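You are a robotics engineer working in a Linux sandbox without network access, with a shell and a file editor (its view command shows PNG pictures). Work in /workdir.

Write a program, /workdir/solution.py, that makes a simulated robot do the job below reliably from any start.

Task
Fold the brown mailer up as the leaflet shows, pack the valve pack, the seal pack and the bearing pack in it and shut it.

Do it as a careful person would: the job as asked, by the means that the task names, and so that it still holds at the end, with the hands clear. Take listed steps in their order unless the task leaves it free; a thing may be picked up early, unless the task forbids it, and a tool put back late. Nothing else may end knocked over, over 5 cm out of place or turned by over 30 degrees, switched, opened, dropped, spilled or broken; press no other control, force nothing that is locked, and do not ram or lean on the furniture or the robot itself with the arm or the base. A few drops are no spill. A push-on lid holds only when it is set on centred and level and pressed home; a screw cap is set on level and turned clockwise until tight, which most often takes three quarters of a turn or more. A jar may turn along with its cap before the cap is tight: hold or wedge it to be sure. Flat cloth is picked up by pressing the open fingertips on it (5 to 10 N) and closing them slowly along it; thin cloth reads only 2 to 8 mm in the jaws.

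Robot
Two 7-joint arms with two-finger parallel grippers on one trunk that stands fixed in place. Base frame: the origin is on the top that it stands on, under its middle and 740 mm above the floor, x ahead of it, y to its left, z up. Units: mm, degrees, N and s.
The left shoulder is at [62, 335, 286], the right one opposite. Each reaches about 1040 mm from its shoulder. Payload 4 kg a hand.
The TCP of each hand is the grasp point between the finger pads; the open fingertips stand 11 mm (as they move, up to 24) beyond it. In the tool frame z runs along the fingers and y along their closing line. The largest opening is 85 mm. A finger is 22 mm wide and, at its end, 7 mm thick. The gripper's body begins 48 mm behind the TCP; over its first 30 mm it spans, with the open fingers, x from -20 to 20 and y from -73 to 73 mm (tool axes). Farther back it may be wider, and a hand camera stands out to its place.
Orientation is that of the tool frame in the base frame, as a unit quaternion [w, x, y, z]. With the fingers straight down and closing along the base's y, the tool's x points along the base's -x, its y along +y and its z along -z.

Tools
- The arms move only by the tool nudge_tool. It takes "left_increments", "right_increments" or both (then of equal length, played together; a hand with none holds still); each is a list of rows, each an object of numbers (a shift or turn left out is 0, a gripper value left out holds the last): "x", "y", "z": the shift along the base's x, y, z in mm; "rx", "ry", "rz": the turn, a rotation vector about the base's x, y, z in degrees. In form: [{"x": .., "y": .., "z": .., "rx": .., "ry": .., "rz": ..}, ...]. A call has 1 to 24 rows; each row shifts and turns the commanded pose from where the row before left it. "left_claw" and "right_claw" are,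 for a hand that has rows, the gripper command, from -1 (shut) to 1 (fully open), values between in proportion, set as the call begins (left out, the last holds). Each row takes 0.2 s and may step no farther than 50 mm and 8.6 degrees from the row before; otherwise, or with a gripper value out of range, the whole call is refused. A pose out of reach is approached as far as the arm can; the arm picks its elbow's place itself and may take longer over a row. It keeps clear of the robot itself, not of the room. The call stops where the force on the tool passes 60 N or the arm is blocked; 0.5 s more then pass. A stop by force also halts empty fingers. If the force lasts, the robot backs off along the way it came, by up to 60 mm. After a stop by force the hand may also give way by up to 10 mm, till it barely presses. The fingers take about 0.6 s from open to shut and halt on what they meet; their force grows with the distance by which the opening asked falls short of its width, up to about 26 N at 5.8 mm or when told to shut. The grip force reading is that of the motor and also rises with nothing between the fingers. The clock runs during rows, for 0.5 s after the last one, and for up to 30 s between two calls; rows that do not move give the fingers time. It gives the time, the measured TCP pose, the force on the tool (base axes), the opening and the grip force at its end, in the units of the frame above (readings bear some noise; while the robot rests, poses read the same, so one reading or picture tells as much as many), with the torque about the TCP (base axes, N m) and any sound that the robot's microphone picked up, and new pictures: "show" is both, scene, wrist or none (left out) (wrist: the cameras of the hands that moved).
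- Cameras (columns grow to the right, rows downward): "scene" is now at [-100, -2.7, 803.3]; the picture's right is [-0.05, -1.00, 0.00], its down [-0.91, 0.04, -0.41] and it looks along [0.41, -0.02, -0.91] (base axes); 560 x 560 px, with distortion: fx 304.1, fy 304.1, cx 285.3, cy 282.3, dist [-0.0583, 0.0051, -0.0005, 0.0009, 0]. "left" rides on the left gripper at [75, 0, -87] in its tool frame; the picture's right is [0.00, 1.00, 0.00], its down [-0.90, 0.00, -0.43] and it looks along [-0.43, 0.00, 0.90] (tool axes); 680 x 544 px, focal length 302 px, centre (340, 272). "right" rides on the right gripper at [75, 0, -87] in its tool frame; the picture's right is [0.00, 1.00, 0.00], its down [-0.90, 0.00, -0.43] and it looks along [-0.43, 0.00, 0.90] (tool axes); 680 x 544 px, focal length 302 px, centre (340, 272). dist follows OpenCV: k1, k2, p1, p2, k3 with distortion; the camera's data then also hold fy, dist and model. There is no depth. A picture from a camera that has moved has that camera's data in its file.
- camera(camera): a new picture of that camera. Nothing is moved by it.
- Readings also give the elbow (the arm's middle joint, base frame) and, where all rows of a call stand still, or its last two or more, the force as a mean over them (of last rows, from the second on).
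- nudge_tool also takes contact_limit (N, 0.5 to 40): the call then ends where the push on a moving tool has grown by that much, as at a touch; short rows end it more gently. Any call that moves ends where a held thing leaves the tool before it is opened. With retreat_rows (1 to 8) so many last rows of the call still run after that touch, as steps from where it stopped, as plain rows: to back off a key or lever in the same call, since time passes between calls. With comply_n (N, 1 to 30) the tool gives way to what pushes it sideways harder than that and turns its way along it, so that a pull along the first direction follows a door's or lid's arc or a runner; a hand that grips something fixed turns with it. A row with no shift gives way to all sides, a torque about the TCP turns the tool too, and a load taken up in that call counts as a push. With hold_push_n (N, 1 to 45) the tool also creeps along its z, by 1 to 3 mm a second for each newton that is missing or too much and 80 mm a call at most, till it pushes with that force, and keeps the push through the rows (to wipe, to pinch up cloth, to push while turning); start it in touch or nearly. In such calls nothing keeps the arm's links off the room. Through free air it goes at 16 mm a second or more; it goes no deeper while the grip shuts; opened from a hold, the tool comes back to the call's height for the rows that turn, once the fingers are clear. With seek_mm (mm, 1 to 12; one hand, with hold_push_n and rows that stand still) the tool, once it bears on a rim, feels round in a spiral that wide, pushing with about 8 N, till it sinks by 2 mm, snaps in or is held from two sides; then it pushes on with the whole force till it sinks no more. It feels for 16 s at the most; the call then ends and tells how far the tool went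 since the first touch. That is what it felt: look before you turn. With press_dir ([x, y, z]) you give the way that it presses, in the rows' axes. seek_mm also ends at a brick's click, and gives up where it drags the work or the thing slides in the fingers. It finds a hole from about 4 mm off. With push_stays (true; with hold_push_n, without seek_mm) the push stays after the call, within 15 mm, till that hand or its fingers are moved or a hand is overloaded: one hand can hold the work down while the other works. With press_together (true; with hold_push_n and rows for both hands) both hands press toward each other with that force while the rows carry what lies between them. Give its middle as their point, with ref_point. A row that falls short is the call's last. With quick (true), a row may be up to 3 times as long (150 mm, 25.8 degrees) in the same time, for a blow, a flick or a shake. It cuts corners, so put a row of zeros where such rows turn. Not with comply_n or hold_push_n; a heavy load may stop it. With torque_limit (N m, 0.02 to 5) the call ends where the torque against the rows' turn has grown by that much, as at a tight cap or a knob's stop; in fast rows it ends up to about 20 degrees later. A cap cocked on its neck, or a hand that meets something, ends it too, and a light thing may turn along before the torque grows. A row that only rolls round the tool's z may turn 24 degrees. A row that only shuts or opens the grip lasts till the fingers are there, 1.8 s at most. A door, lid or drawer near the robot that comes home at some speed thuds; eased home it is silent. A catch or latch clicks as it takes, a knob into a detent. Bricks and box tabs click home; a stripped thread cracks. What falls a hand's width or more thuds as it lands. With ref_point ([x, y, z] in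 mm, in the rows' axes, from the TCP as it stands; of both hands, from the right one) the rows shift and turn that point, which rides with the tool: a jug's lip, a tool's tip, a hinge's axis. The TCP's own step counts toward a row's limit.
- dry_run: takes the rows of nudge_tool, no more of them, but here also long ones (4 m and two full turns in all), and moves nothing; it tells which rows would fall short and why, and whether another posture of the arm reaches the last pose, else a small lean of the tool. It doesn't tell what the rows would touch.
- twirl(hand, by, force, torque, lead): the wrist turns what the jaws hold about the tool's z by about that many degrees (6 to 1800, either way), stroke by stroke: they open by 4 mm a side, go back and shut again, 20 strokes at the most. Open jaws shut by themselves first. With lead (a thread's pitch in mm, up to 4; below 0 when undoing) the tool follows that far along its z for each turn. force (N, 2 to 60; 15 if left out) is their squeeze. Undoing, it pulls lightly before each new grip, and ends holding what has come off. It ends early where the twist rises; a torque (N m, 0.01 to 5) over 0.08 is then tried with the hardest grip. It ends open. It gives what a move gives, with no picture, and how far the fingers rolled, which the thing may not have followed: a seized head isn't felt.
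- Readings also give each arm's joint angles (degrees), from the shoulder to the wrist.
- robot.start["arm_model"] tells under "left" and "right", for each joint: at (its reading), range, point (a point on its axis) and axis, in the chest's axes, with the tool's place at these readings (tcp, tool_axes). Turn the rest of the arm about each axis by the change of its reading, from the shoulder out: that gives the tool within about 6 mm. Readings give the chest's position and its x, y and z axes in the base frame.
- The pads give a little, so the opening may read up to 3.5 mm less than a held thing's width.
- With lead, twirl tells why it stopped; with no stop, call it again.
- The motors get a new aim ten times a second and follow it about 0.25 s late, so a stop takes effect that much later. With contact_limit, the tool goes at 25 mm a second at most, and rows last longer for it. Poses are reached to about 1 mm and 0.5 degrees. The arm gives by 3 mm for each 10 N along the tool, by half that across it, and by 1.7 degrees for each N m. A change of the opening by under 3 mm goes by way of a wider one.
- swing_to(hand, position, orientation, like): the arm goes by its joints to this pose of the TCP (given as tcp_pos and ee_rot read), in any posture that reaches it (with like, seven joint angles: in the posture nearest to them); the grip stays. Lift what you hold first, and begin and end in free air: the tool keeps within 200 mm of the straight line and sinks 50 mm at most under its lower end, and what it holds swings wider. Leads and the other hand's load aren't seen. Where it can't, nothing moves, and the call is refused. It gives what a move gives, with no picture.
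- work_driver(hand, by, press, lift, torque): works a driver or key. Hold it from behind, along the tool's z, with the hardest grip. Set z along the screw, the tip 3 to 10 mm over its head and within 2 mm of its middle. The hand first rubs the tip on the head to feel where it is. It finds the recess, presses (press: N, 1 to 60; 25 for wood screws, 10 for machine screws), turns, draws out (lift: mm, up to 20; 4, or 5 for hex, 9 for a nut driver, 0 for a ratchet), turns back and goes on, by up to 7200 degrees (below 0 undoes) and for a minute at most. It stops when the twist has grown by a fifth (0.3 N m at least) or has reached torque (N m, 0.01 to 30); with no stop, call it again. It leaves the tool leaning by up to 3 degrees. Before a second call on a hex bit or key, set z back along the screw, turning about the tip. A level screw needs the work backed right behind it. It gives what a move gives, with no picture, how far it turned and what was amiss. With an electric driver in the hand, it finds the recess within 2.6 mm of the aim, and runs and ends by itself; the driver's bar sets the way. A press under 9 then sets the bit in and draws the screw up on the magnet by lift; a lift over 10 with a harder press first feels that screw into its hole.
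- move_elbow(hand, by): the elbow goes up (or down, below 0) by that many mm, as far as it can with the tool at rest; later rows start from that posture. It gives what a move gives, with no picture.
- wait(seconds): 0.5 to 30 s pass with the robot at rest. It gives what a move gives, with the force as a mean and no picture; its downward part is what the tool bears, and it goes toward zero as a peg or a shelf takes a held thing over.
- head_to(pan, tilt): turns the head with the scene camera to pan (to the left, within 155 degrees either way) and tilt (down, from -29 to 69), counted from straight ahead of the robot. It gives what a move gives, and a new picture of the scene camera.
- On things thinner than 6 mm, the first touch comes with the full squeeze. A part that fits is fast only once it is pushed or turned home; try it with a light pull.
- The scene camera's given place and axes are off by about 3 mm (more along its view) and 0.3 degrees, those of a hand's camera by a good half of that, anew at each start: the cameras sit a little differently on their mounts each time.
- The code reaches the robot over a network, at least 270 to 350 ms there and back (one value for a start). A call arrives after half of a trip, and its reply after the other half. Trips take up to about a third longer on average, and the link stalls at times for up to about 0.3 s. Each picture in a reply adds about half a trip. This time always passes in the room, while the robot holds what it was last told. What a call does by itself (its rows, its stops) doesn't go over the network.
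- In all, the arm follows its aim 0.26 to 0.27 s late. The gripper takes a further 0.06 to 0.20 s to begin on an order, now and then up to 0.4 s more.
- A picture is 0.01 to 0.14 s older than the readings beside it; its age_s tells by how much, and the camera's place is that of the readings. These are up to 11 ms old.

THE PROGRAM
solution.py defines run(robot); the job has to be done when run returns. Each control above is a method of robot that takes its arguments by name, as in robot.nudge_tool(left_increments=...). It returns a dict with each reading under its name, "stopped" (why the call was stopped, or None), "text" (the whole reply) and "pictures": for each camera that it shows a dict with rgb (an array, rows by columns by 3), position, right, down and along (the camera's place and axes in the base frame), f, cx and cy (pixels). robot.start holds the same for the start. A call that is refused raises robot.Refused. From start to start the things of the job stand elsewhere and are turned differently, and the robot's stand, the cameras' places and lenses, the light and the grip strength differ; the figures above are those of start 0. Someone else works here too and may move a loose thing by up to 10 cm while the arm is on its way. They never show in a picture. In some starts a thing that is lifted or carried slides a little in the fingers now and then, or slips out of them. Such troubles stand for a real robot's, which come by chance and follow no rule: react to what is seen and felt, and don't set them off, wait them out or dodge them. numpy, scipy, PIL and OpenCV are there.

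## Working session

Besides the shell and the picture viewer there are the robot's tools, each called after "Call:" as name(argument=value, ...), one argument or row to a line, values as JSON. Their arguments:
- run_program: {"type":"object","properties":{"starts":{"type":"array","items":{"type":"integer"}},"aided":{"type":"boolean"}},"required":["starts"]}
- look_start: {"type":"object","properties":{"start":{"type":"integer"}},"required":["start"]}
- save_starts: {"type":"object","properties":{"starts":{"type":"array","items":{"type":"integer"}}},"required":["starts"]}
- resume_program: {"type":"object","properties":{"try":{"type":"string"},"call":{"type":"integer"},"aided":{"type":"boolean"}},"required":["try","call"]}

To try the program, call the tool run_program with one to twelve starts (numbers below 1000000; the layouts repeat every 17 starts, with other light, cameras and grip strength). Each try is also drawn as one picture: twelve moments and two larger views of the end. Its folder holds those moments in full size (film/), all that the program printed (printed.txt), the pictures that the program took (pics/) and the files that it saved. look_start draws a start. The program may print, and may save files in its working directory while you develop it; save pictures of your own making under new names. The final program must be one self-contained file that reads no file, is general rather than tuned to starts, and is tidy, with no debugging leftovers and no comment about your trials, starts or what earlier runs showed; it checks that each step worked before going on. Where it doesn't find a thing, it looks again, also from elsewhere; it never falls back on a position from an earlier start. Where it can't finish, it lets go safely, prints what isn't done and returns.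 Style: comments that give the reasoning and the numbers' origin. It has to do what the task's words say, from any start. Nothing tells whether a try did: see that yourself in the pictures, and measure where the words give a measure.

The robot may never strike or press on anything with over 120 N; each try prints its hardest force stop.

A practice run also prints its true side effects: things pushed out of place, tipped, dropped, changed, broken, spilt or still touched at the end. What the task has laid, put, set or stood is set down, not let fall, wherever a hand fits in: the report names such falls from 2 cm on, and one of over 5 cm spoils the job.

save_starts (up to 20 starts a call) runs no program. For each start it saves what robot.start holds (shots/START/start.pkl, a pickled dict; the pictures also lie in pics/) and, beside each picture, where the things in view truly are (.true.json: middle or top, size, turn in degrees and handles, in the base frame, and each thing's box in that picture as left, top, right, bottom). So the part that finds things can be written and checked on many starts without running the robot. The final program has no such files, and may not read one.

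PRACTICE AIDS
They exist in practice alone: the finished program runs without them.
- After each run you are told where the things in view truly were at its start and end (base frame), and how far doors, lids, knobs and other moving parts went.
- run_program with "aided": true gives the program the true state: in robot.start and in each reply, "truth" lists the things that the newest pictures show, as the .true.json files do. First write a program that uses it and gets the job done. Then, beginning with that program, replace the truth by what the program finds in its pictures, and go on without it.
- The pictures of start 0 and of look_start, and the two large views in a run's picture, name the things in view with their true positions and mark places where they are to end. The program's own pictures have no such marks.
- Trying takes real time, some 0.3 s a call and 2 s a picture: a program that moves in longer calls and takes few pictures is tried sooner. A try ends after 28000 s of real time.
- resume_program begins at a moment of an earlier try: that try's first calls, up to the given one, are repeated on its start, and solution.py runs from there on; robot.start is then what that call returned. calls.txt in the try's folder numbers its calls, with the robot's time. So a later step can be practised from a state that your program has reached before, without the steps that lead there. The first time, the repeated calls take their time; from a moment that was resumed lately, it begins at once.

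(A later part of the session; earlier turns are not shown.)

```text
truly, at the start (base frame, mm): brown mailer middle [278.0, -13.0, 2.0], turned 74.0 degrees; valve pack middle [287.0, -349.0, 10.0], turned -115.0 degrees; brown mailer inside top [274.0, -12.0, 3.0], turned 74.0 degrees; seal pack middle [51.0, -211.0, 9.0], turned 180.0 degrees; bearing pack middle [319.0, 338.0, 9.0], turned -44.0 degrees; brown mailer left front ear middle [334.0, -169.0, 2.0], turned to -0.0 degrees (shut 90.0, open 0.0); brown mailer right front ear middle [407.0, 91.0, 2.0], turned to -0.0 degrees (shut 90.0, open 0.0); brown mailer right wall top middle [325.0, 155.0, 2.0], turned to 0.0 degrees (shut 90.0, open 0.0); brown mailer right inner wall middle [334.0, 189.0, 2.0], turned to 0.0 degrees (shut 90.0, open 0.0); brown mailer right outer wall middle [316.0, 122.0, 2.0], turned to 0.0 degrees (shut 90.0, open 0.0); brown mailer left inner wall middle [221.0, -214.0, 2.0], turned to 0.0 degrees (shut 90.0, open 0.0); brown mailer front wall middle [372.0, -39.0, 2.0], turned to 0.0 degrees (shut 90.0, open 0.0); brown mailer left wall top middle [230.0, -181.0, 2.0], turned to 0.0 degrees (shut 90.0, open 0.0); brown mailer left outer wall middle [240.0, -148.0, 2.0], turned to 0.0 degrees (shut 90.0, open 0.0); brown mailer right back ear middle [221.0, 143.0, 2.0], turned to 0.0 degrees (shut 90.0, open 0.0); brown mailer back wall middle [183.0, 14.0, 2.0], turned to -0.0 degrees (shut 90.0, open 0.0)
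truly, at the end (base frame, mm): brown mailer middle [340.0, -2.0, 2.0], turned 91.0 degrees; brown mailer left wall top middle [341.0, -107.0, 64.0], turned to 92.4 degrees (shut 90.0, open 0.0); brown mailer right wall top middle [339.0, 103.0, 64.0], turned to 92.2 degrees (shut 90.0, open 0.0); brown mailer left front ear middle [378.0, -107.0, 31.0], turned to 89.6 degrees (shut 90.0, open 0.0); brown mailer right front ear middle [376.0, 103.0, 31.0], turned to 89.6 degrees (shut 90.0, open 0.0); brown mailer left outer wall middle [342.0, -111.0, 33.0], turned to 89.6 degrees (shut 90.0, open 0.0); brown mailer left inner wall middle [341.0, -103.0, 33.0], turned to 86.9 degrees (shut 90.0, open 0.0); brown mailer right outer wall middle [339.0, 106.0, 33.0], turned to 89.6 degrees (shut 90.0, open 0.0); brown mailer left lid wing middle [337.0, -96.0, 39.0], turned to 97.5 degrees (shut 90.0, open 0.0); brown mailer right inner wall middle [339.0, 99.0, 33.0], turned to 87.1 degrees (shut 90.0, open 0.0); brown mailer right back ear middle [301.0, 103.0, 34.0], turned to 89.6 degrees (shut 90.0, open 0.0); brown mailer lid middle [335.0, -2.0, 62.0], turned to 95.5 degrees (shut 90.0, open 0.0); brown mailer front wall middle [407.0, -1.0, 33.0], turned to 90.7 degrees (shut 90.0, open 0.0); brown mailer tuck flap middle [402.0, -1.0, 32.0], turned to 83.6 degrees (shut 90.0, open 0.0); brown mailer back wall middle [272.0, -3.0, 33.0], turned to 86.5 degrees (shut 90.0, open 0.0)
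truly, parts that move: brown mailer left front ear turns from 90 (shut) to 0 (open) degrees: -0 at the start, -3.6 to 146.1 on the way, 89.6 at the end; brown mailer right front ear turns from 90 (shut) to 0 (open) degrees: -0 at the start, -3.6 to 142.9 on the way, 89.6 at the end; brown mailer right wall top turns from 90 (shut) to 0 (open) degrees: 0 at the start, -1.4 to 94.1 on the way, 92.2 at the end; brown mailer right inner wall turns from 90 (shut) to 0 (open) degrees: 0 at the start, 0 to 139.8 on the way, 87.1 at the end; brown mailer right outer wall turns from 90 (shut) to 0 (open) degrees: 0 at the start, -1.2 to 92.2 on the way, 89.6 at the end; brown mailer left inner wall turns from 90 (shut) to 0 (open) degrees: 0 at the start, 0 to 138.1 on the way, 86.9 at the end; brown mailer front wall turns from 90 (shut) to 0 (open) degrees: 0 at the start, -38.6 to 136.4 on the way, 90.7 at the end; brown mailer left wall top turns from 90 (shut) to 0 (open) degrees: 0 at the start, -1.5 to 94.3 on the way, 92.4 at the end

start 196: the program ran to its end; ended at 916 s after 479 calls; force stops 0; side effects: none; picture: runs/066_start196/film.png
truly, at the start (base frame, mm): brown mailer middle [157.0, -6.0, 2.0], turned 109.0 degrees; valve pack middle [289.0, -363.0, 10.0], turned 142.0 degrees; brown mailer inside top [153.0, -7.0, 3.0], turned 109.0 degrees; seal pack middle [184.0, -382.0, 9.0], turned 93.0 degrees; bearing pack middle [291.0, 244.0, 9.0], turned -39.0 degrees; brown mailer left inner wall middle [226.0, -203.0, 2.0], turned to 0.0 degrees (shut 90.0, open 0.0); brown mailer left front ear middle [293.0, -101.0, 2.0], turned to -0.0 degrees (shut 90.0, open 0.0); brown mailer left wall top middle [215.0, -171.0,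 2.0], turned to 0.0 degrees (shut 90.0, open 0.0); brown mailer front wall middle [249.0, 27.0, 2.0], turned to 0.0 degrees (shut 90.0, open 0.0)
truly, at the end (base frame, mm): brown mailer middle [340.0, 3.0, 2.0], turned 91.0 degrees; brown mailer right wall top middle [338.0, 108.0, 64.0], turned to 91.2 degrees (shut 90.0, open 0.0); brown mailer left wall top middle [342.0, -102.0, 64.0], turned to 91.5 degrees (shut 90.0, open 0.0); brown mailer right front ear middle [375.0, 109.0, 32.0], turned to 89.6 degrees (shut 90.0, open 0.0); brown mailer left front ear middle [378.0, -102.0, 32.0], turned to 89.6 degrees (shut 90.0, open 0.0); brown mailer right outer wall middle [338.0, 111.0, 33.0], turned to 89.6 degrees (shut 90.0, open 0.0); brown mailer left outer wall middle [342.0, -106.0, 33.0], turned to 89.6 degrees (shut 90.0, open 0.0); brown mailer right inner wall middle [338.0, 104.0, 33.0], turned to 88.2 degrees (shut 90.0, open 0.0); brown mailer left inner wall middle [342.0, -99.0, 33.0], turned to 87.9 degrees (shut 90.0, open 0.0); brown mailer right lid wing middle [333.0, 97.0, 39.0], turned to 96.1 degrees (shut 90.0, open 0.0); brown mailer left lid wing middle [336.0, -92.0, 39.0], turned to 96.3 degrees (shut 90.0, open 0.0); brown mailer right back ear middle [299.0, 107.0, 34.0], turned to 89.5 degrees (shut 90.0, open 0.0); brown mailer lid middle [334.0, 3.0, 62.0], turned to 96.2 degrees (shut 90.0, open 0.0); brown mailer front wall middle [406.0, 4.0, 33.0], turned to 90.3 degrees (shut 90.0, open 0.0); brown mailer tuck flap middle [401.0, 4.0, 32.0], turned to 82.8 degrees (shut 90.0, open 0.0); brown mailer back wall middle [271.0, 2.0, 33.0], turned to 85.8 degrees (shut 90.0, open 0.0)
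truly, parts that move: brown mailer left inner wall turns from 90 (shut) to 0 (open) degrees: 0 at the start, 0 to 139.7 on the way, 87.9 at the end; brown mailer left front ear turns from 90 (shut) to 0 (open) degrees: -0 at the start, -4.9 to 145 on the way, 89.6 at the end; brown mailer left wall top turns from 90 (shut) to 0 (open) degrees: 0 at the start, -1.6 to 93.4 on the way, 91.5 at the end; brown mailer front wall turns from 90 (shut) to 0 (open) degrees: 0 at the start, -38.3 to 137.2 on the way, 90.3 at the end; brown mailer right front ear turns from 90 (shut) to 0 (open) degrees: -0 at the start, -4.9 to 137.9 on the way, 89.6 at the end; brown mailer left outer wall turns from 90 (shut) to 0 (open) degrees: 0 at the start, -1.3 to 96.5 on the way, 89.6 at the end; brown mailer left back ear turns from 90 (shut) to 0 (open) degrees: 0 at the start, -0.7 to 148.5 on the way, 89.5 at the end; brown mailer back wall turns from 90 (shut) to 0 (open) degrees: -0 at the start, -0.6 to 137 on the way, 85.8 at the end

start 197: the program ran to its end; ended at 1290 s after 607 calls; force stops 0; side effects: none; picture: runs/066_start197/film.png
truly, at the start (base frame, mm): brown mailer middle [186.0, -153.0, 2.0], turned -85.0 degrees; valve pack middle [43.0, 184.0, 10.0], turned -46.0 degrees; brown mailer inside top [189.0, -153.0, 3.0], turned -85.0 degrees; seal pack middle [245.0, 156.0, 9.0], turned 175.0 degrees; bearing pack middle [254.0, -447.0, 9.0], turned -15.0 degrees; brown mailer left lid wing middle [370.0, -16.0, 2.0], turned to 0.0 degrees (shut 90.0, open 0.0); brown mailer left back ear middle [270.0, -10.0, 2.0], turned to 0.0 degrees (shut 90.0, open 0.0); brown mailer lid middle [379.0, -136.0, 2.0], turned to -0.0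 degrees (shut 90.0, open 0.0); brown mailer tuck flap middle [472.0, -128.0, 2.0], turned to -0.0 degrees (shut 90.0, open 0.0); brown mailer back wall middle [283.0, -145.0, 2.0], turned to -0.0 degrees (shut 90.0, open 0.0); brown mailer left outer wall middle [173.0, -14.0, 2.0], turned to 0.0 degrees (shut 90.0, open 0.0); brown mailer left wall top middle [170.0, 21.0, 2.0], turned to 0.0 degrees (shut 90.0, open 0.0); brown mailer left inner wall middle [167.0, 55.0, 2.0], turned to 0.0 degrees (shut 90.0, open 0.0); leaflet middle [602.0, -231.0, 133.0], turned -93.0 degrees; brown mailer right lid wing middle [392.0, -256.0, 2.0], turned to 0.0 degrees (shut 90.0, open 0.0); brown mailer right back ear middle [294.0, -279.0, 2.0], turned to 0.0 degrees (shut 90.0, open 0.0)
truly, at the end (base frame, mm): brown mailer middle [346.0, 1.0, 2.0], turned 90.0 degrees; valve pack middle [382.0, 395.0, 10.0], turned 12.0 degrees; brown mailer inside top [342.0, 1.0, 3.0], turned 90.0 degrees; seal pack middle [507.0, 266.0, 9.0], turned 172.0 degrees; bearing pack middle [254.0, -447.0, 9.0], turned -15.0 degrees; brown mailer right inner wall middle [345.0, 157.0, 82.0], turned to 47.0 degrees (shut 90.0, open 0.0); brown mailer left inner wall middle [346.0, -159.0, 80.0], turned to 45.8 degrees (shut 90.0, open 0.0); leaflet middle [602.0, -231.0, 133.0], turned -93.0 degrees; brown mailer right lid wing middle [277.0, 111.0, 131.0], turned to 56.7 degrees (shut 90.0, open 0.0); brown mailer left lid wing middle [275.0, -113.0, 131.0], turned to 44.2 degrees (shut 90.0, open 0.0); brown mailer right wall top middle [345.0, 156.0, 49.0], turned to 1.5 degrees (shut 90.0, open 0.0); brown mailer left wall top middle [346.0, -156.0, 46.0], turned to 0.9 degrees (shut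 90.0, open 0.0); brown mailer right front ear middle [390.0, 114.0, 38.0], turned to 74.5 degrees (shut 90.0, open 0.0); brown mailer left front ear middle [391.0, -111.0, 38.0], turned to 75.5 degrees (shut 90.0, open 0.0); brown mailer right outer wall middle [345.0, 132.0, 24.0], turned to 45.1 degrees (shut 90.0, open 0.0); brown mailer left outer wall middle [346.0, -131.0, 23.0], turned to 42.3 degrees (shut 90.0, open 0.0)
truly, parts that move: brown mailer left lid wing turns from 90 (shut) to 0 (open) degrees: 0 at the start, 0 to 109.5 on the way, 44.2 at the end; brown mailer left back ear turns from 90 (shut) to 0 (open) degrees: 0 at the start, 0 to 141 on the way, 74.1 at the end; brown mailer lid turns from 90 (shut) to 0 (open) degrees: -0 at the start, -0.3 to 27.3 on the way, 7.3 at the end; brown mailer tuck flap turns from 90 (shut) to 0 (open) degrees: -0 at the start, -0 to 0.8 on the way, 0.6 at the end; brown mailer back wall turns from 90 (shut) to 0 (open) degrees: -0 at the start, -0.1 to 136.4 on the way, 76.9 at the end; brown mailer left outer wall turns from 90 (shut) to 0 (open) degrees: 0 at the start, -0.4 to 95 on the way, 42.3 at the end; brown mailer left wall top turns from 90 (shut) to 0 (open) degrees: 0 at the start, -1.1 to 12.6 on the way, 0.9 at the end; brown mailer left inner wall turns from 90 (shut) to 0 (open) degrees: 0 at the start, 0 to 94.3 on the way, 45.8 at the end
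Stopped: an inner wall does not stay in its slots. Not done: roll the inner walls into their slots; pack the three packs; fold the lid's wings and tuck flap; shut the lid.

start 200: the program ran to its end; ended at 966 s after 542 calls; force stops 0; side effects: none; picture: runs/066_start200/film.png
truly, at the start (base frame, mm): brown mailer middle [244.0, 449.0, 2.0], turned -147.0 degrees; valve pack middle [527.0, 604.0, 10.0], turned -179.0 degrees; brown mailer inside top [246.0, 446.0, 3.0], turned -147.0 degrees; seal pack middle [533.0, 455.0, 9.0], turned 157.0 degrees; bearing pack middle [167.0, 127.0, 9.0], turned -71.0 degrees; brown mailer left inner wall middle [420.0, 563.0, 2.0], turned to 0.0 degrees (shut 90.0, open 0.0); brown mailer left wall top middle [391.0, 544.0, 2.0], turned to 0.0 degrees (shut 90.0, open 0.0); brown mailer left outer wall middle [361.0, 525.0, 2.0], turned to 0.0 degrees (shut 90.0, open 0.0); brown mailer left front ear middle [305.0, 604.0, 2.0], turned to -0.0 degrees (shut 90.0, open 0.0); brown mailer left back ear middle [409.0, 441.0, 2.0], turned to 0.0 degrees (shut 90.0, open 0.0); leaflet middle [591.0, 112.0, 133.0], turned -123.0 degrees; brown mailer tuck flap middle [399.0, 208.0, 2.0], turned to -0.0 degrees (shut 90.0, open 0.0); brown mailer left lid wing middle [451.0, 350.0, 2.0], turned to 0.0 degrees (shut 90.0, open 0.0); brown mailer right lid wing middle [248.0, 219.0, 2.0], turned to 0.0 degrees (shut 90.0, open 0.0); brown mailer front wall middle [191.0, 532.0, 2.0], turned to 0.0 degrees (shut 90.0, open 0.0); brown mailer back wall middle [297.0, 367.0, 2.0], turned to -0.0 degrees (shut 90.0, open 0.0)
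truly, at the end (base frame, mm): brown mailer middle [333.0, 225.0, 2.0], turned 65.0 degrees; brown mailer right wall top middle [377.0, 321.0, 65.0], turned to 89.9 degrees (shut 90.0, open 0.0); brown mailer lid middle [333.0, 225.0, 62.0], turned to 90.8 degrees (shut 90.0, open 0.0); brown mailer front wall middle [396.0, 196.0, 33.0], turned to 85.0 degrees (shut 90.0, open 0.0); brown mailer right front ear middle [412.0, 304.0, 34.0], turned to 89.5 degrees (shut 90.0, open 0.0); brown mailer tuck flap middle [391.0, 198.0, 32.0], turned to 88.7 degrees (shut 90.0, open 0.0); brown mailer right lid wing middle [373.0, 310.0, 39.0], turned to 97.0 degrees (shut 90.0, open 0.0); leaflet middle [591.0, 112.0, 133.0], turned -123.0 degrees; brown mailer right inner wall middle [375.0, 317.0, 34.0], turned to 89.4 degrees (shut 90.0, open 0.0); brown mailer right outer wall middle [378.0, 324.0, 33.0], turned to 89.6 degrees (shut 90.0, open 0.0); brown mailer left wall top middle [289.0, 129.0, 65.0], turned to 90.7 degrees (shut 90.0, open 0.0); brown mailer left front ear middle [325.0, 113.0, 34.0], turned to 89.5 degrees (shut 90.0, open 0.0); brown mailer left lid wing middle [294.0, 140.0, 39.0], turned to 98.9 degrees (shut 90.0, open 0.0); brown mailer back wall middle [273.0, 252.0, 33.0], turned to 91.2 degrees (shut 90.0, open 0.0); brown mailer left inner wall middle [291.0, 133.0, 33.0], turned to 88.7 degrees (shut 90.0, open 0.0); brown mailer left outer wall middle [288.0, 126.0, 33.0], turned to 89.6 degrees (shut 90.0, open 0.0)
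truly, parts that move: brown mailer left inner wall turns from 90 (shut) to 0 (open) degrees: 0 at the start, 0 to 134.9 on the way, 88.7 at the end; brown mailer left wall top turns from 90 (shut) to 0 (open) degrees: 0 at the start, -1.2 to 93.4 on the way, 90.7 at the end; brown mailer left outer wall turns from 90 (shut) to 0 (open) degrees: 0 at the start, -0.1 to 95.4 on the way, 89.6 at the end; brown mailer left front ear turns from 90 (shut) to 0 (open) degrees: -0 at the start, -5.3 to 143.4 on the way, 89.5 at the end; brown mailer left back ear turns from 90 (shut) to 0 (open) degrees: 0 at the start, 0 to 149.1 on the way, 89.5 at the end; brown mailer tuck flap turns from 90 (shut) to 0 (open) degrees: -0 at the start, -0 to 114.9 on the way, 88.7 at the end; brown mailer left lid wing turns from 90 (shut) to 0 (open) degrees: 0 at the start, -0.9 to 168.5 on the way, 98.9 at the end; brown mailer right lid wing turns from 90 (shut) to 0 (open) degrees: 0 at the start, -3.2 to 162.3 on the way, 97 at the end
```

```bash
cd /workdir; cat runs/066_start191/printed.txt; echo ----; cat runs/066_start197/printed.txt; echo; ls runs/066_start191 runs/066_start191/pics | head -80; tail -60 runs/066_start191/calls.txt | cut -c1-220
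```

```text
Stopped: the valve pack could not be brought into the box. Not done: pack the three packs; fold the lid's wings and tuck flap; shut the lid.
----
Stopped: an inner wall does not stay in its slots. Not done: roll the inner walls into their slots; pack the three packs; fold the lid's wings and tuck flap; shut the lid.

runs/066_start191:
calls.txt
film
film.png
pics
printed.txt
solution.py

runs/066_start191/pics:
000_left.json
000_left.png
000_right.json
000_right.png
000_scene.json
000_scene.png
002_scene.json
002_scene.png
003_scene.json
003_scene.png
004_scene.json
004_scene.png
005_scene.json
005_scene.png
006_scene.json
006_scene.png
008_left.json
008_left.png
010_right.json
010_right.png
017_scene.json
017_scene.png
018_left.json
018_left.png
019_right.json
019_right.png
024_scene.json
024_scene.png
025_left.json
025_left.png
026_right.json
026_right.png
035_scene.json
035_scene.png
036_left.json
036_left.png
037_right.json
037_right.png
042_scene.json
042_scene.png
043_left.json
043_left.png
044_right.json
044_right.png
049_scene.json
049_scene.png
050_left.json
050_left.png
051_right.json
051_right.png
056_scene.json
056_scene.png
057_left.json
057_left.png
058_right.json
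058_right.png
082_scene.json
082_scene.png
083_left.json
083_left.png
084_right.json
084_right.png
091_scene.json
091_scene.png
092_left.json
092_left.png
093_right.json
093_right.png
096_scene.json
096_scene.png
097_left.json
377 642.4 s camera
378 642.9 s camera
379 644.3 s head_to
380 645.8 s nudge_tool
381 647.9 s nudge_tool
382 649.5 s nudge_tool
383 651.1 s nudge_tool
384 653.0 s nudge_tool
385 654.1 s nudge_tool
386 655.2 s nudge_tool
387 657.3 s nudge_tool
388 658.4 s nudge_tool
389 662.2 s nudge_tool
390 664.0 s nudge_tool
391 665.8 s nudge_tool
392 666.1 s camera
393 666.6 s camera
394 668.0 s head_to
395 669.5 s nudge_tool
396 671.5 s nudge_tool
397 673.2 s nudge_tool
398 674.6 s nudge_tool
399 676.8 s nudge_tool
400 677.9 s nudge_tool
401 679.1 s nudge_tool
402 680.9 s nudge_tool
403 681.9 s nudge_tool
404 685.9 s nudge_tool
405 687.7 s nudge_tool
406 689.5 s nudge_tool
407 689.8 s camera
408 690.3 s camera
409 691.7 s head_to
410 693.2 s nudge_tool
411 695.2 s nudge_tool
412 697.4 s nudge_tool
413 698.8 s nudge_tool
414 700.8 s nudge_tool
415 701.9 s nudge_tool
416 703.1 s nudge_tool
417 705.1 s nudge_tool
418 706.3 s nudge_tool
419 710.5 s nudge_tool
420 712.3 s nudge_tool
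421 714.1 s nudge_tool
422 714.4 s camera
423 714.9 s camera
424 716.4 s head_to
425 717.9 s nudge_tool
426 720.0 s nudge_tool
427 722.2 s nudge_tool
428 723.6 s nudge_tool
429 725.6 s nudge_tool
430 726.8 s nudge_tool
431 727.9 s nudge_tool
432 729.9 s nudge_tool
433 731.0 s nudge_tool
434 734.9 s nudge_tool
435 736.7 s nudge_tool
436 741.8 s nudge_tool
```

View /workdir/runs/066_start191/film.png

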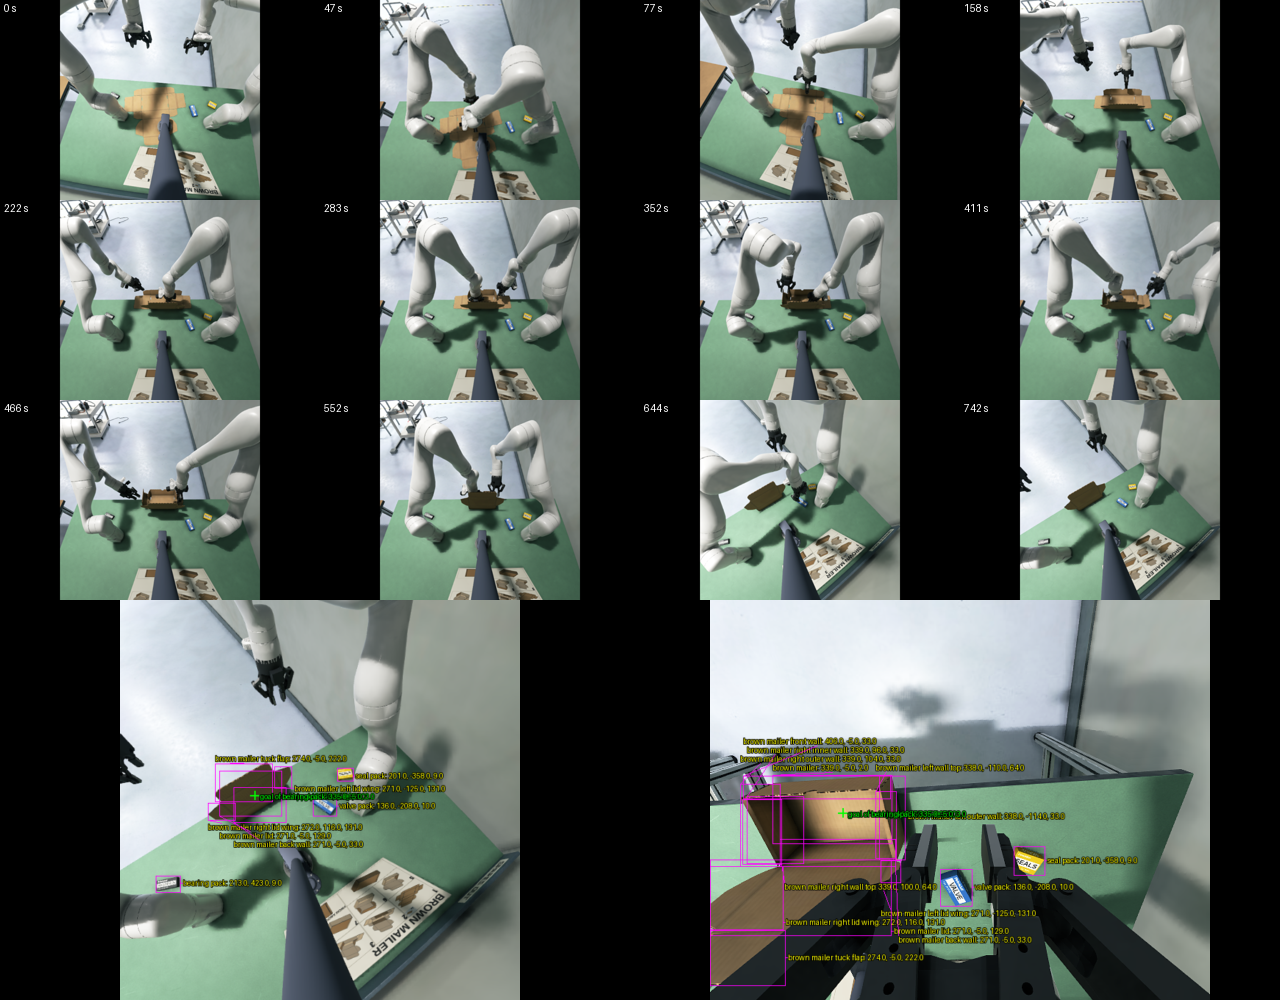

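View /workdir/runs/066_start197/film.png

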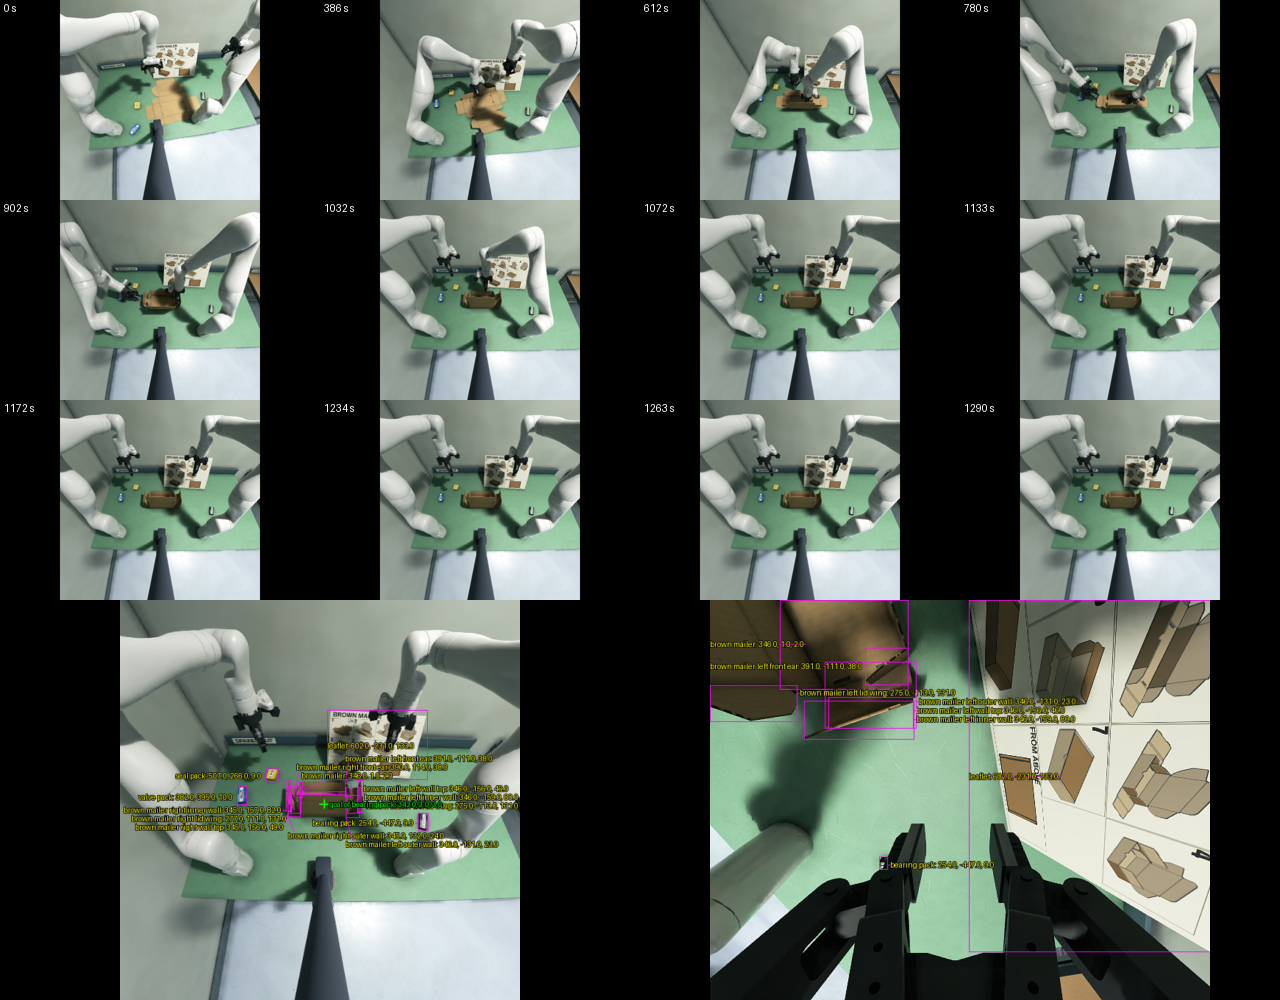

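```bash
cd /workdir; cat dev/dbg.py; wc -l dev/*.py | tail -80 | grep -E 'core|rig|see|scene|plans|place|job'; grep -n 'def ' dev/job.py
```

```text
# ---- development helpers (not part of the final program)
import pickle, time, traceback, copy
np.set_printoptions(precision=1,suppress=True,linewidth=250)
MOCK=globals().get('MOCK',False)
OVERRIDE=globals().get('OVERRIDE',False)
NAMES={'front wall':'front','back wall':'back','lid':'lid','tuck flap':'tuck'}
for _s,_n in ((1,'right'),(-1,'left')):
    for _a,_b in (('front ear','front ear'),('back ear','back ear'),('outer wall','outer'),('wall top','top'),('inner wall','inner'),('lid wing','wing')): NAMES[f'{_n} {_a}']=(_b,_s)
def short(n): return n if isinstance(n,str) else ''.join(w[0] for w in n[0].split())+'+-'[n[1]<0]
class D: log=None; truth={}; fresh=set(); job=None; looks=[]; calls=0; brief=[]; seen={}; replies=[]; snaps={}
def say(*a,brief=False):
    line=' '.join(map(str,a))
    if D.log: D.log.write(line+'\n'); D.log.flush()
    if brief: D.brief.append(line)
def now(): return f"[{D.calls} {D.job.rig.reply['time_s']:.0f}s]"
class Rec:
    def __init__(s,r): s.r=r; s.start=r.start; s.Refused=r.Refused; s.note(r.start)
    def note(s,x):
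        if x.get('pictures'):
            for t in x.get('truth') or []:
                n=t['name'].replace('brown mailer ',''); D.truth[n]=t; D.fresh.add(n)
    def __getattr__(s,n):
        def f(**k):
            x=getattr(s.r,n)(**k); D.calls+=1; s.note(x)
            if not MOCK: D.replies.append((D.calls,n,k,{a:({c:{i:j for i,j in p.items() if i!='rgb'} for c,p in b.items()} if a=='pictures' and b else b) for a,b in x.items() if a!='arm_model'}))
            return x
        return f
def true_box(old):
    m=D.truth.get('brown mailer') if 'brown mailer' in D.fresh else None
    folds={NAMES[n]:t['now'] for n,t in D.truth.items() if n in NAMES and n in D.fresh}
    return (Mailer(*m['centre'][:2],m['yaw'],old.folds|folds) if m else old.folded(folds)),folds,m
def pack_box(b): return (b.x,b.y,b.yaw,dict(b.folds))
def tilt_of(p):
    a=p[1]; c=a[:,0]; return f"lean({np.degrees(np.arctan2(-a[0,2],-a[2,2])):.0f},{np.degrees(np.arcsin(np.clip(-a[1,2],-1,1))):.0f},{'+-'[int(c[np.abs(c[:2]).argmax()]<0)]}{'uv'[np.abs(c[:2]).argmax()]})@{(p[0]+a@END).round()}"
def wrapm(cls,name):
    def deco(f):
        old=getattr(cls,name); setattr(cls,name,lambda s,*a,**k: f(old,s,*a,**k))
    return deco
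FITS=[]
@wrapm(Eyes,'fit')
def _(old,s,*a,**k):
    f=old(s,*a,**k); FITS.append(f); return f
@wrapm(Scene,'look')
def _(old,s,*a,**k):
    if MOCK: return old(s,*a,**k)
    D.fresh=set(); del FITS[:]; c=D.calls; t=time.process_time()
    rec=dict(call=c,guess=pack_box(s.box),doubts=dict(s.doubts),mounts=s.eyes.mounts,doubt=s.eyes.doubt,levels=dict(s.eyes.levels))
    g=s.box; box=old(s,*a,**k); fit=next((f for f in FITS if f.box is box),FITS[-1]); T,folds,m=true_box(box)
    rec|=dict(fit=pack_box(box),true=pack_box(T),known=list(folds),floor=bool(m)); D.looks.append(rec)
    line=f"  look{now()} ({box.x:.0f},{box.y:.0f},{box.yaw:.0f}) shift {apart(g,box):.0f} edges {fit.edges} stray {fit.stray:.3f} n{len(FITS)} cpu {time.process_time()-t:.1f}"
    ch={n:a for n,a in box.folds.items() if abs(a-D.seen.get(n,0))>2.5 or rec['doubts'].get(n,0)>7}; D.seen|=ch
    line+=' '+' '.join(f"{short(n)}={a:.0f}"+(f"~{fit.spread[n]:.0f}" if fit.spread.get(n,0)>2.5 else '') for n,a in ch.items())
    if D.truth:
        bad={n:a for n,a in folds.items() if abs(a-box.folds[n])>3.5}
        line+=(f" | err {apart(T,box):.1f}"+(f" tilt {m['tilt']:.0f}" if m['tilt']>2 else '') if m else ' | nofloor')+''.join(f" {short(n)}:{box.folds[n]:.0f}/{a:.0f}" for n,a in bad.items())
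        if OVERRIDE:
            big={n:a for n,a in bad.items() if abs(a-box.folds[n])>9 and n[0]!='top' or n[0]=='top' and abs(a-box.folds[n])>25}
            if big or apart(T,box)>7:
                s.box=box=T.folded({n:0 for n in PANELS if n not in s.doubts and abs(T.folds[n])<6}); line+=' OVERRIDE'; D.brief.append(f'OVR{D.calls}')
    say(line); return box
@wrapm(Rig,'play')
def _(old,s,paths,*a,**k):
    r=old(s,paths,*a,**k); m=D.job.scene.box
    if m and not MOCK:
        extra=[l[:90] for l in s.reply['text'].split('\n') if any(w in l for w in ('sound','hear','click','reach','itself','crack'))]+[str(s.reply['stopped'])[:110]]*bool(s.reply['stopped'])
        say('   ',now(),*[f"{h[0]}{m.from_base(s.point(h,(0,0,reach(s.opening[h])))).round()} F{s.force(h)@m.axes} w{s.width(h)}" for h in paths],*extra)
    return r
@wrapm(Job,'approach')
def _(old,s,step):
    try: w=old(s,step)
    except Trouble as e:
        say('  approach failed:',e,len(step.plans),len(step.holds),[(round(p.score),p.hand) for p in s.chooser.pairings(step,s.scene.box)][:8]); raise
    say(f"  way{now()} {w.score:.0f}",w.hand,tilt_of(w.plan.poses[0]),'hold',tilt_of(w.hold.poses[-1])); return w
@wrapm(Chooser,'places')
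def _(old,s,box):
    t=time.process_time(); w,p=old(s,box); say('places',*[np.round([b.x,b.y,b.yaw]) for b in (box,w,p)],'cpu',round(time.process_time()-t)); return w,p
def pack_line(s,name):
    p=s.packs.get(name); t=D.truth.get(name) if name in D.fresh else None
    return f"{name} {p and np.round(p[:3])} {p and p.size} true {t and np.round([*t['centre'],t['yaw']])}"
@wrapm(Scene,'search')
def _(old,s,name,*a):
    D.fresh=set(); c=D.calls; r=old(s,name,*a); say('  search',now(),D.calls-c,pack_line(s,name)); return r
@wrapm(Job,'reach_over')
def _(old,s,*a):
    r=old(s,*a)
    if r: h,g,t=r; say('  grasp',h,g.jaws,tilt_of(g.poses[0]),'to',t[0].round())
    else: say('  no arm can move it')
    return r
@wrapm(Rig,'route')
def _(old,s,goals,*a):
    t=time.process_time(); r=old(s,goals,*a); t=time.process_time()-t
    if r is None:
        for h,p in goals.items():
            o=s.survey(OTHER[h],stack([s.pose(OTHER[h])]),0)[1]; say('   margins',h,s.margins(h,stack([s.pose(h)]),s.opening[h],o,a[0]),s.margins(h,stack([p]),s.opening[h],o,a[0]))
    if r is None or t>4: say('  route','FAILED' if r is None else 'slow',round(t),{h:p[0].round() for h,p in goals.items()})
    return r
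@wrapm(Scene,'survey')
def _(old,s):
    old(s)
    for n in PACK_SIZES: say(' ',pack_line(s,n))
    if not MOCK: pickle.dump(dict(table=vars(s.room.table),room={k:v for k,v in vars(s.room).items() if k!='table'},box=(s.box.x,s.box.y,s.box.yaw),packs={n:tuple(p) for n,p in s.packs.items()},reply={k:v for k,v in s.rig.reply.items() if k!='pictures'}),open('scene.pkl','wb'))
def action(name):
    @wrapm(Job,name)
    def _(old,s,*a):
        label=' '.join([name]+[getattr(x,'__name__',None) or (short(x) if isinstance(x,(str,tuple)) and name not in('drag','tip_floor') else str(x) if isinstance(x,int) else '') for x in a]).strip()
        if name=='tip_floor': say('  tip',round(a[0].score),a[0].hand,tilt_of(a[0].plan.poses[1]),'hold',tilt_of(a[0].hold.poses[-1]))
        say(label,now()); D.brief.append(label.replace(' pack','').replace(' ','_'))
        try: return old(s,*a)
        except Trouble as e: say('  !!',type(e).__name__,e,now()); D.brief.append(f'!!({str(e)[:50]})@{D.calls}'); raise
for _n in 'swing prise haul drag tip_floor overfold fold_ear bend roll carry fold_wing shut push_lid stand_back'.split(): action(_n)
@wrapm(Rig,'raise_elbow')
def _(old,s,h,*x):
    c,t=D.calls,s.reply['time_s']; off=lambda: np.linalg.norm(s.arms[h].elbow(s.arms[h].joints(s.pose(h)))-s.reply[h+'_elbow']); a=off(); p=s.pose(h)
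    old(s,h,*x)
    if D.calls>c or a>60: say('    elbow',now(),h,round(a),'->',round(off()),f"{s.reply['time_s']-t:.1f}s tool {gap(p,s.pose(h))[0]:.1f}",s.reply['stopped'] or '')
@wrapm(Rig,'take_posture')
def _(old,s,h,w,*x):
    c,q,t,p=D.calls,s.angles(h),s.reply['time_s'],s.pose(h); old(s,h,w,*x)
    if D.calls>c and x: say('    swing',now(),h,q.round(),s.angles(h).round(),f"{s.reply['time_s']-t:.1f}s tool {gap(p,s.pose(h))[0]:.1f}",s.reply['stopped'] or '')
    if D.calls>c and w>30: say('  !! swing_to',now(),h,q,s.angles(h)); D.brief.append(f'SWING@{D.calls}')
@wrapm(Rig,'right_wrist')
def _(old,s,h,c):
    if s.angles(h)[5]<0: say('  !! flipped',now(),h,s.angles(h)); D.brief.append(f'FLIP@{D.calls}')
    old(s,h,c)
@wrapm(Chooser,'easier_place')
def _(old,s,*a):
    t=time.process_time(); r=old(s,*a); say('  !! easier',r and np.round([r.x,r.y,r.yaw]),'cpu',round(time.process_time()-t)); return r
def snap(j):
    sc,r=j.scene,j.rig
    if MOCK or not sc.box: return
    D.snaps[D.calls]=dict(box=pack_box(sc.box),work=j.work and pack_box(j.work),doubts=dict(sc.doubts),packs={n:tuple(p) for n,p in sc.packs.items()},eyes=(sc.eyes.mounts,sc.eyes.doubt,dict(sc.eyes.levels)),
        rig={k:copy.deepcopy(getattr(r,k)) for k in 'aim opening pressing gripping laden'.split()},hold=j.hold and tuple(j.hold),reply={k:v for k,v in r.reply.items() if k!='pictures'})
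    D.snaps['taken']=j.taken
for _n in ('attempt','pack'):
    @wrapm(Job,_n)
    def _(old,s,*a):
        snap(s); return old(s,*a)
def restore(robot,folder,call):
    L=pickle.load(open(f'/workdir/runs/{folder}/log.pkl','rb')); d=L['snaps'][call]; S=pickle.load(open(f'/workdir/runs/{folder}/scene.pkl','rb')); pickle.dump(S,open('scene.pkl','wb'))
    robot.start=L['start']; D.calls=call
    j=Job(robot); sc,r=j.scene,j.rig; vars(r).update(d['rig']); r.reply=d['reply']; j.hold=d['hold'] and Plan(*d['hold']); j.taken=L['snaps']['taken']
    sc.room=Room.__new__(Room); vars(sc.room).update(S['room']); sc.room.table=Rectangle.__new__(Rectangle); vars(sc.room.table).update(S['table']); r.obstacles.append(lambda p: sc.room.gap(p))
    sc.box=sc.seen=Mailer(*d['box']); j.work=d.get('work') and Mailer(*d['work']); sc.doubts=d['doubts']; sc.packs={n:Pack(*p[:4]) for n,p in d['packs'].items()}; sc.eyes.mounts,sc.eyes.doubt,sc.eyes.levels=d['eyes']; j.chooser=Chooser(r,sc.room)
    return j
def resumed(robot):
    if robot.start['time_s']<1: return _plain(robot)
    near=lambda R: np.linalg.norm(np.subtract(pickle.load(open(f'/workdir/runs/{R[0]}/log.pkl','rb'))['snaps'][R[1]]['reply']['left_tcp_pos'],robot.start['left_tcp_pos']))
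    R=min(RESUME,key=near) if isinstance(RESUME,list) else RESUME
    j=restore(robot,*R[:2])
    try: R[2](j)
    except Trouble as e: print('Stopped',e)
    j.stand_back()
_plain=run
_run=resumed if 'RESUME' in globals() else run
_init=Job.__init__
def _keep(s,r): _init(s,r); D.job=s
Job.__init__=_keep
def run(robot):
    D.log=open(globals().get('LOG','log.txt'),'w'); t=time.process_time()
    try: _run(Rec(robot))
    except Exception: say(traceback.format_exc()); print(traceback.format_exc()[-900:])
    finally:
        if not MOCK: pickle.dump(dict(looks=D.looks,replies=D.replies,snaps=D.snaps,start={k:v for k,v in D.job.rig.robot.start.items() if k!='pictures'}),open('log.pkl','wb'))
        print(' '.join(D.brief[-globals().get('TAIL',8):]),now(),'cpu',round(time.process_time()-t))
   251 dev/place.py
   528 dev/plans.py
   442 dev/rig.py
   169 dev/scene.py
   141 dev/scene_050.py
   486 dev/see.py
   446 dev/see_050.py
5:def split(items, *lengths):
10:def bent_apart(one, other, panels):
21:    def __init__(self, robot):
28:    def holds_so(self, hand, hold):
33:    def approach(self, step):
47:    def hold_down(self, hand, hold):
61:    def begin(self, make, *part):
83:    def check_hold(self, hand):
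87:    def check_card(self, hand):
93:    def take(self, hand, pose):
102:    def let_go(self, hands=HANDS):
109:    def attempt(self, action, *part):
122:    def stand_back(self):
129:    def put_back(self):
152:    def insist(self, panel, aim, least, action, *part):
162:    def raise_long_walls(self):
183:    def swing(self, goal):
192:    def prise(self, panel):
216:    def haul(self, tip, work):
248:    def in_hand(self, hand, poses):
253:    def drag(self, tow):
259:    def tip_floor(self, grip):
284:    def overfold(self):
291:    def fold_ears(self):
295:    def fold_ear(self, ear):
308:    def raise_outer_walls(self):
312:    def raise_outer_wall(self, s):
322:    def bend(self, make, *part):
331:    def roll_inner_walls(self):
342:    def roll_inner_wall(self, s):
353:    def seems_locked(self, s):
366:    def expect_locked(self, s):
370:    def roll(self, s):
406:    def let_walls_out(self, hand, free):
413:    def press_home(self, hand, pinch):
425:    def clear_way(self, work, tip):
439:    def spare_places(self, name):
443:    def berths(self, name):
446:    def pack_all(self):
450:    def pack(self, name):
465:    def reach_over(self, name, targets):
489:    def carry(self, name, targets):
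498:        def check():
502:        def bring(place, in_box):
543:    def lower(self, hand, level=np.inf):
556:    def fold_flaps(self):
561:    def fold_wing(self, s):
570:    def shut_lid(self):
584:    def push_lid(self, *angles):
596:    def shut(self):
615:def run(robot):
```

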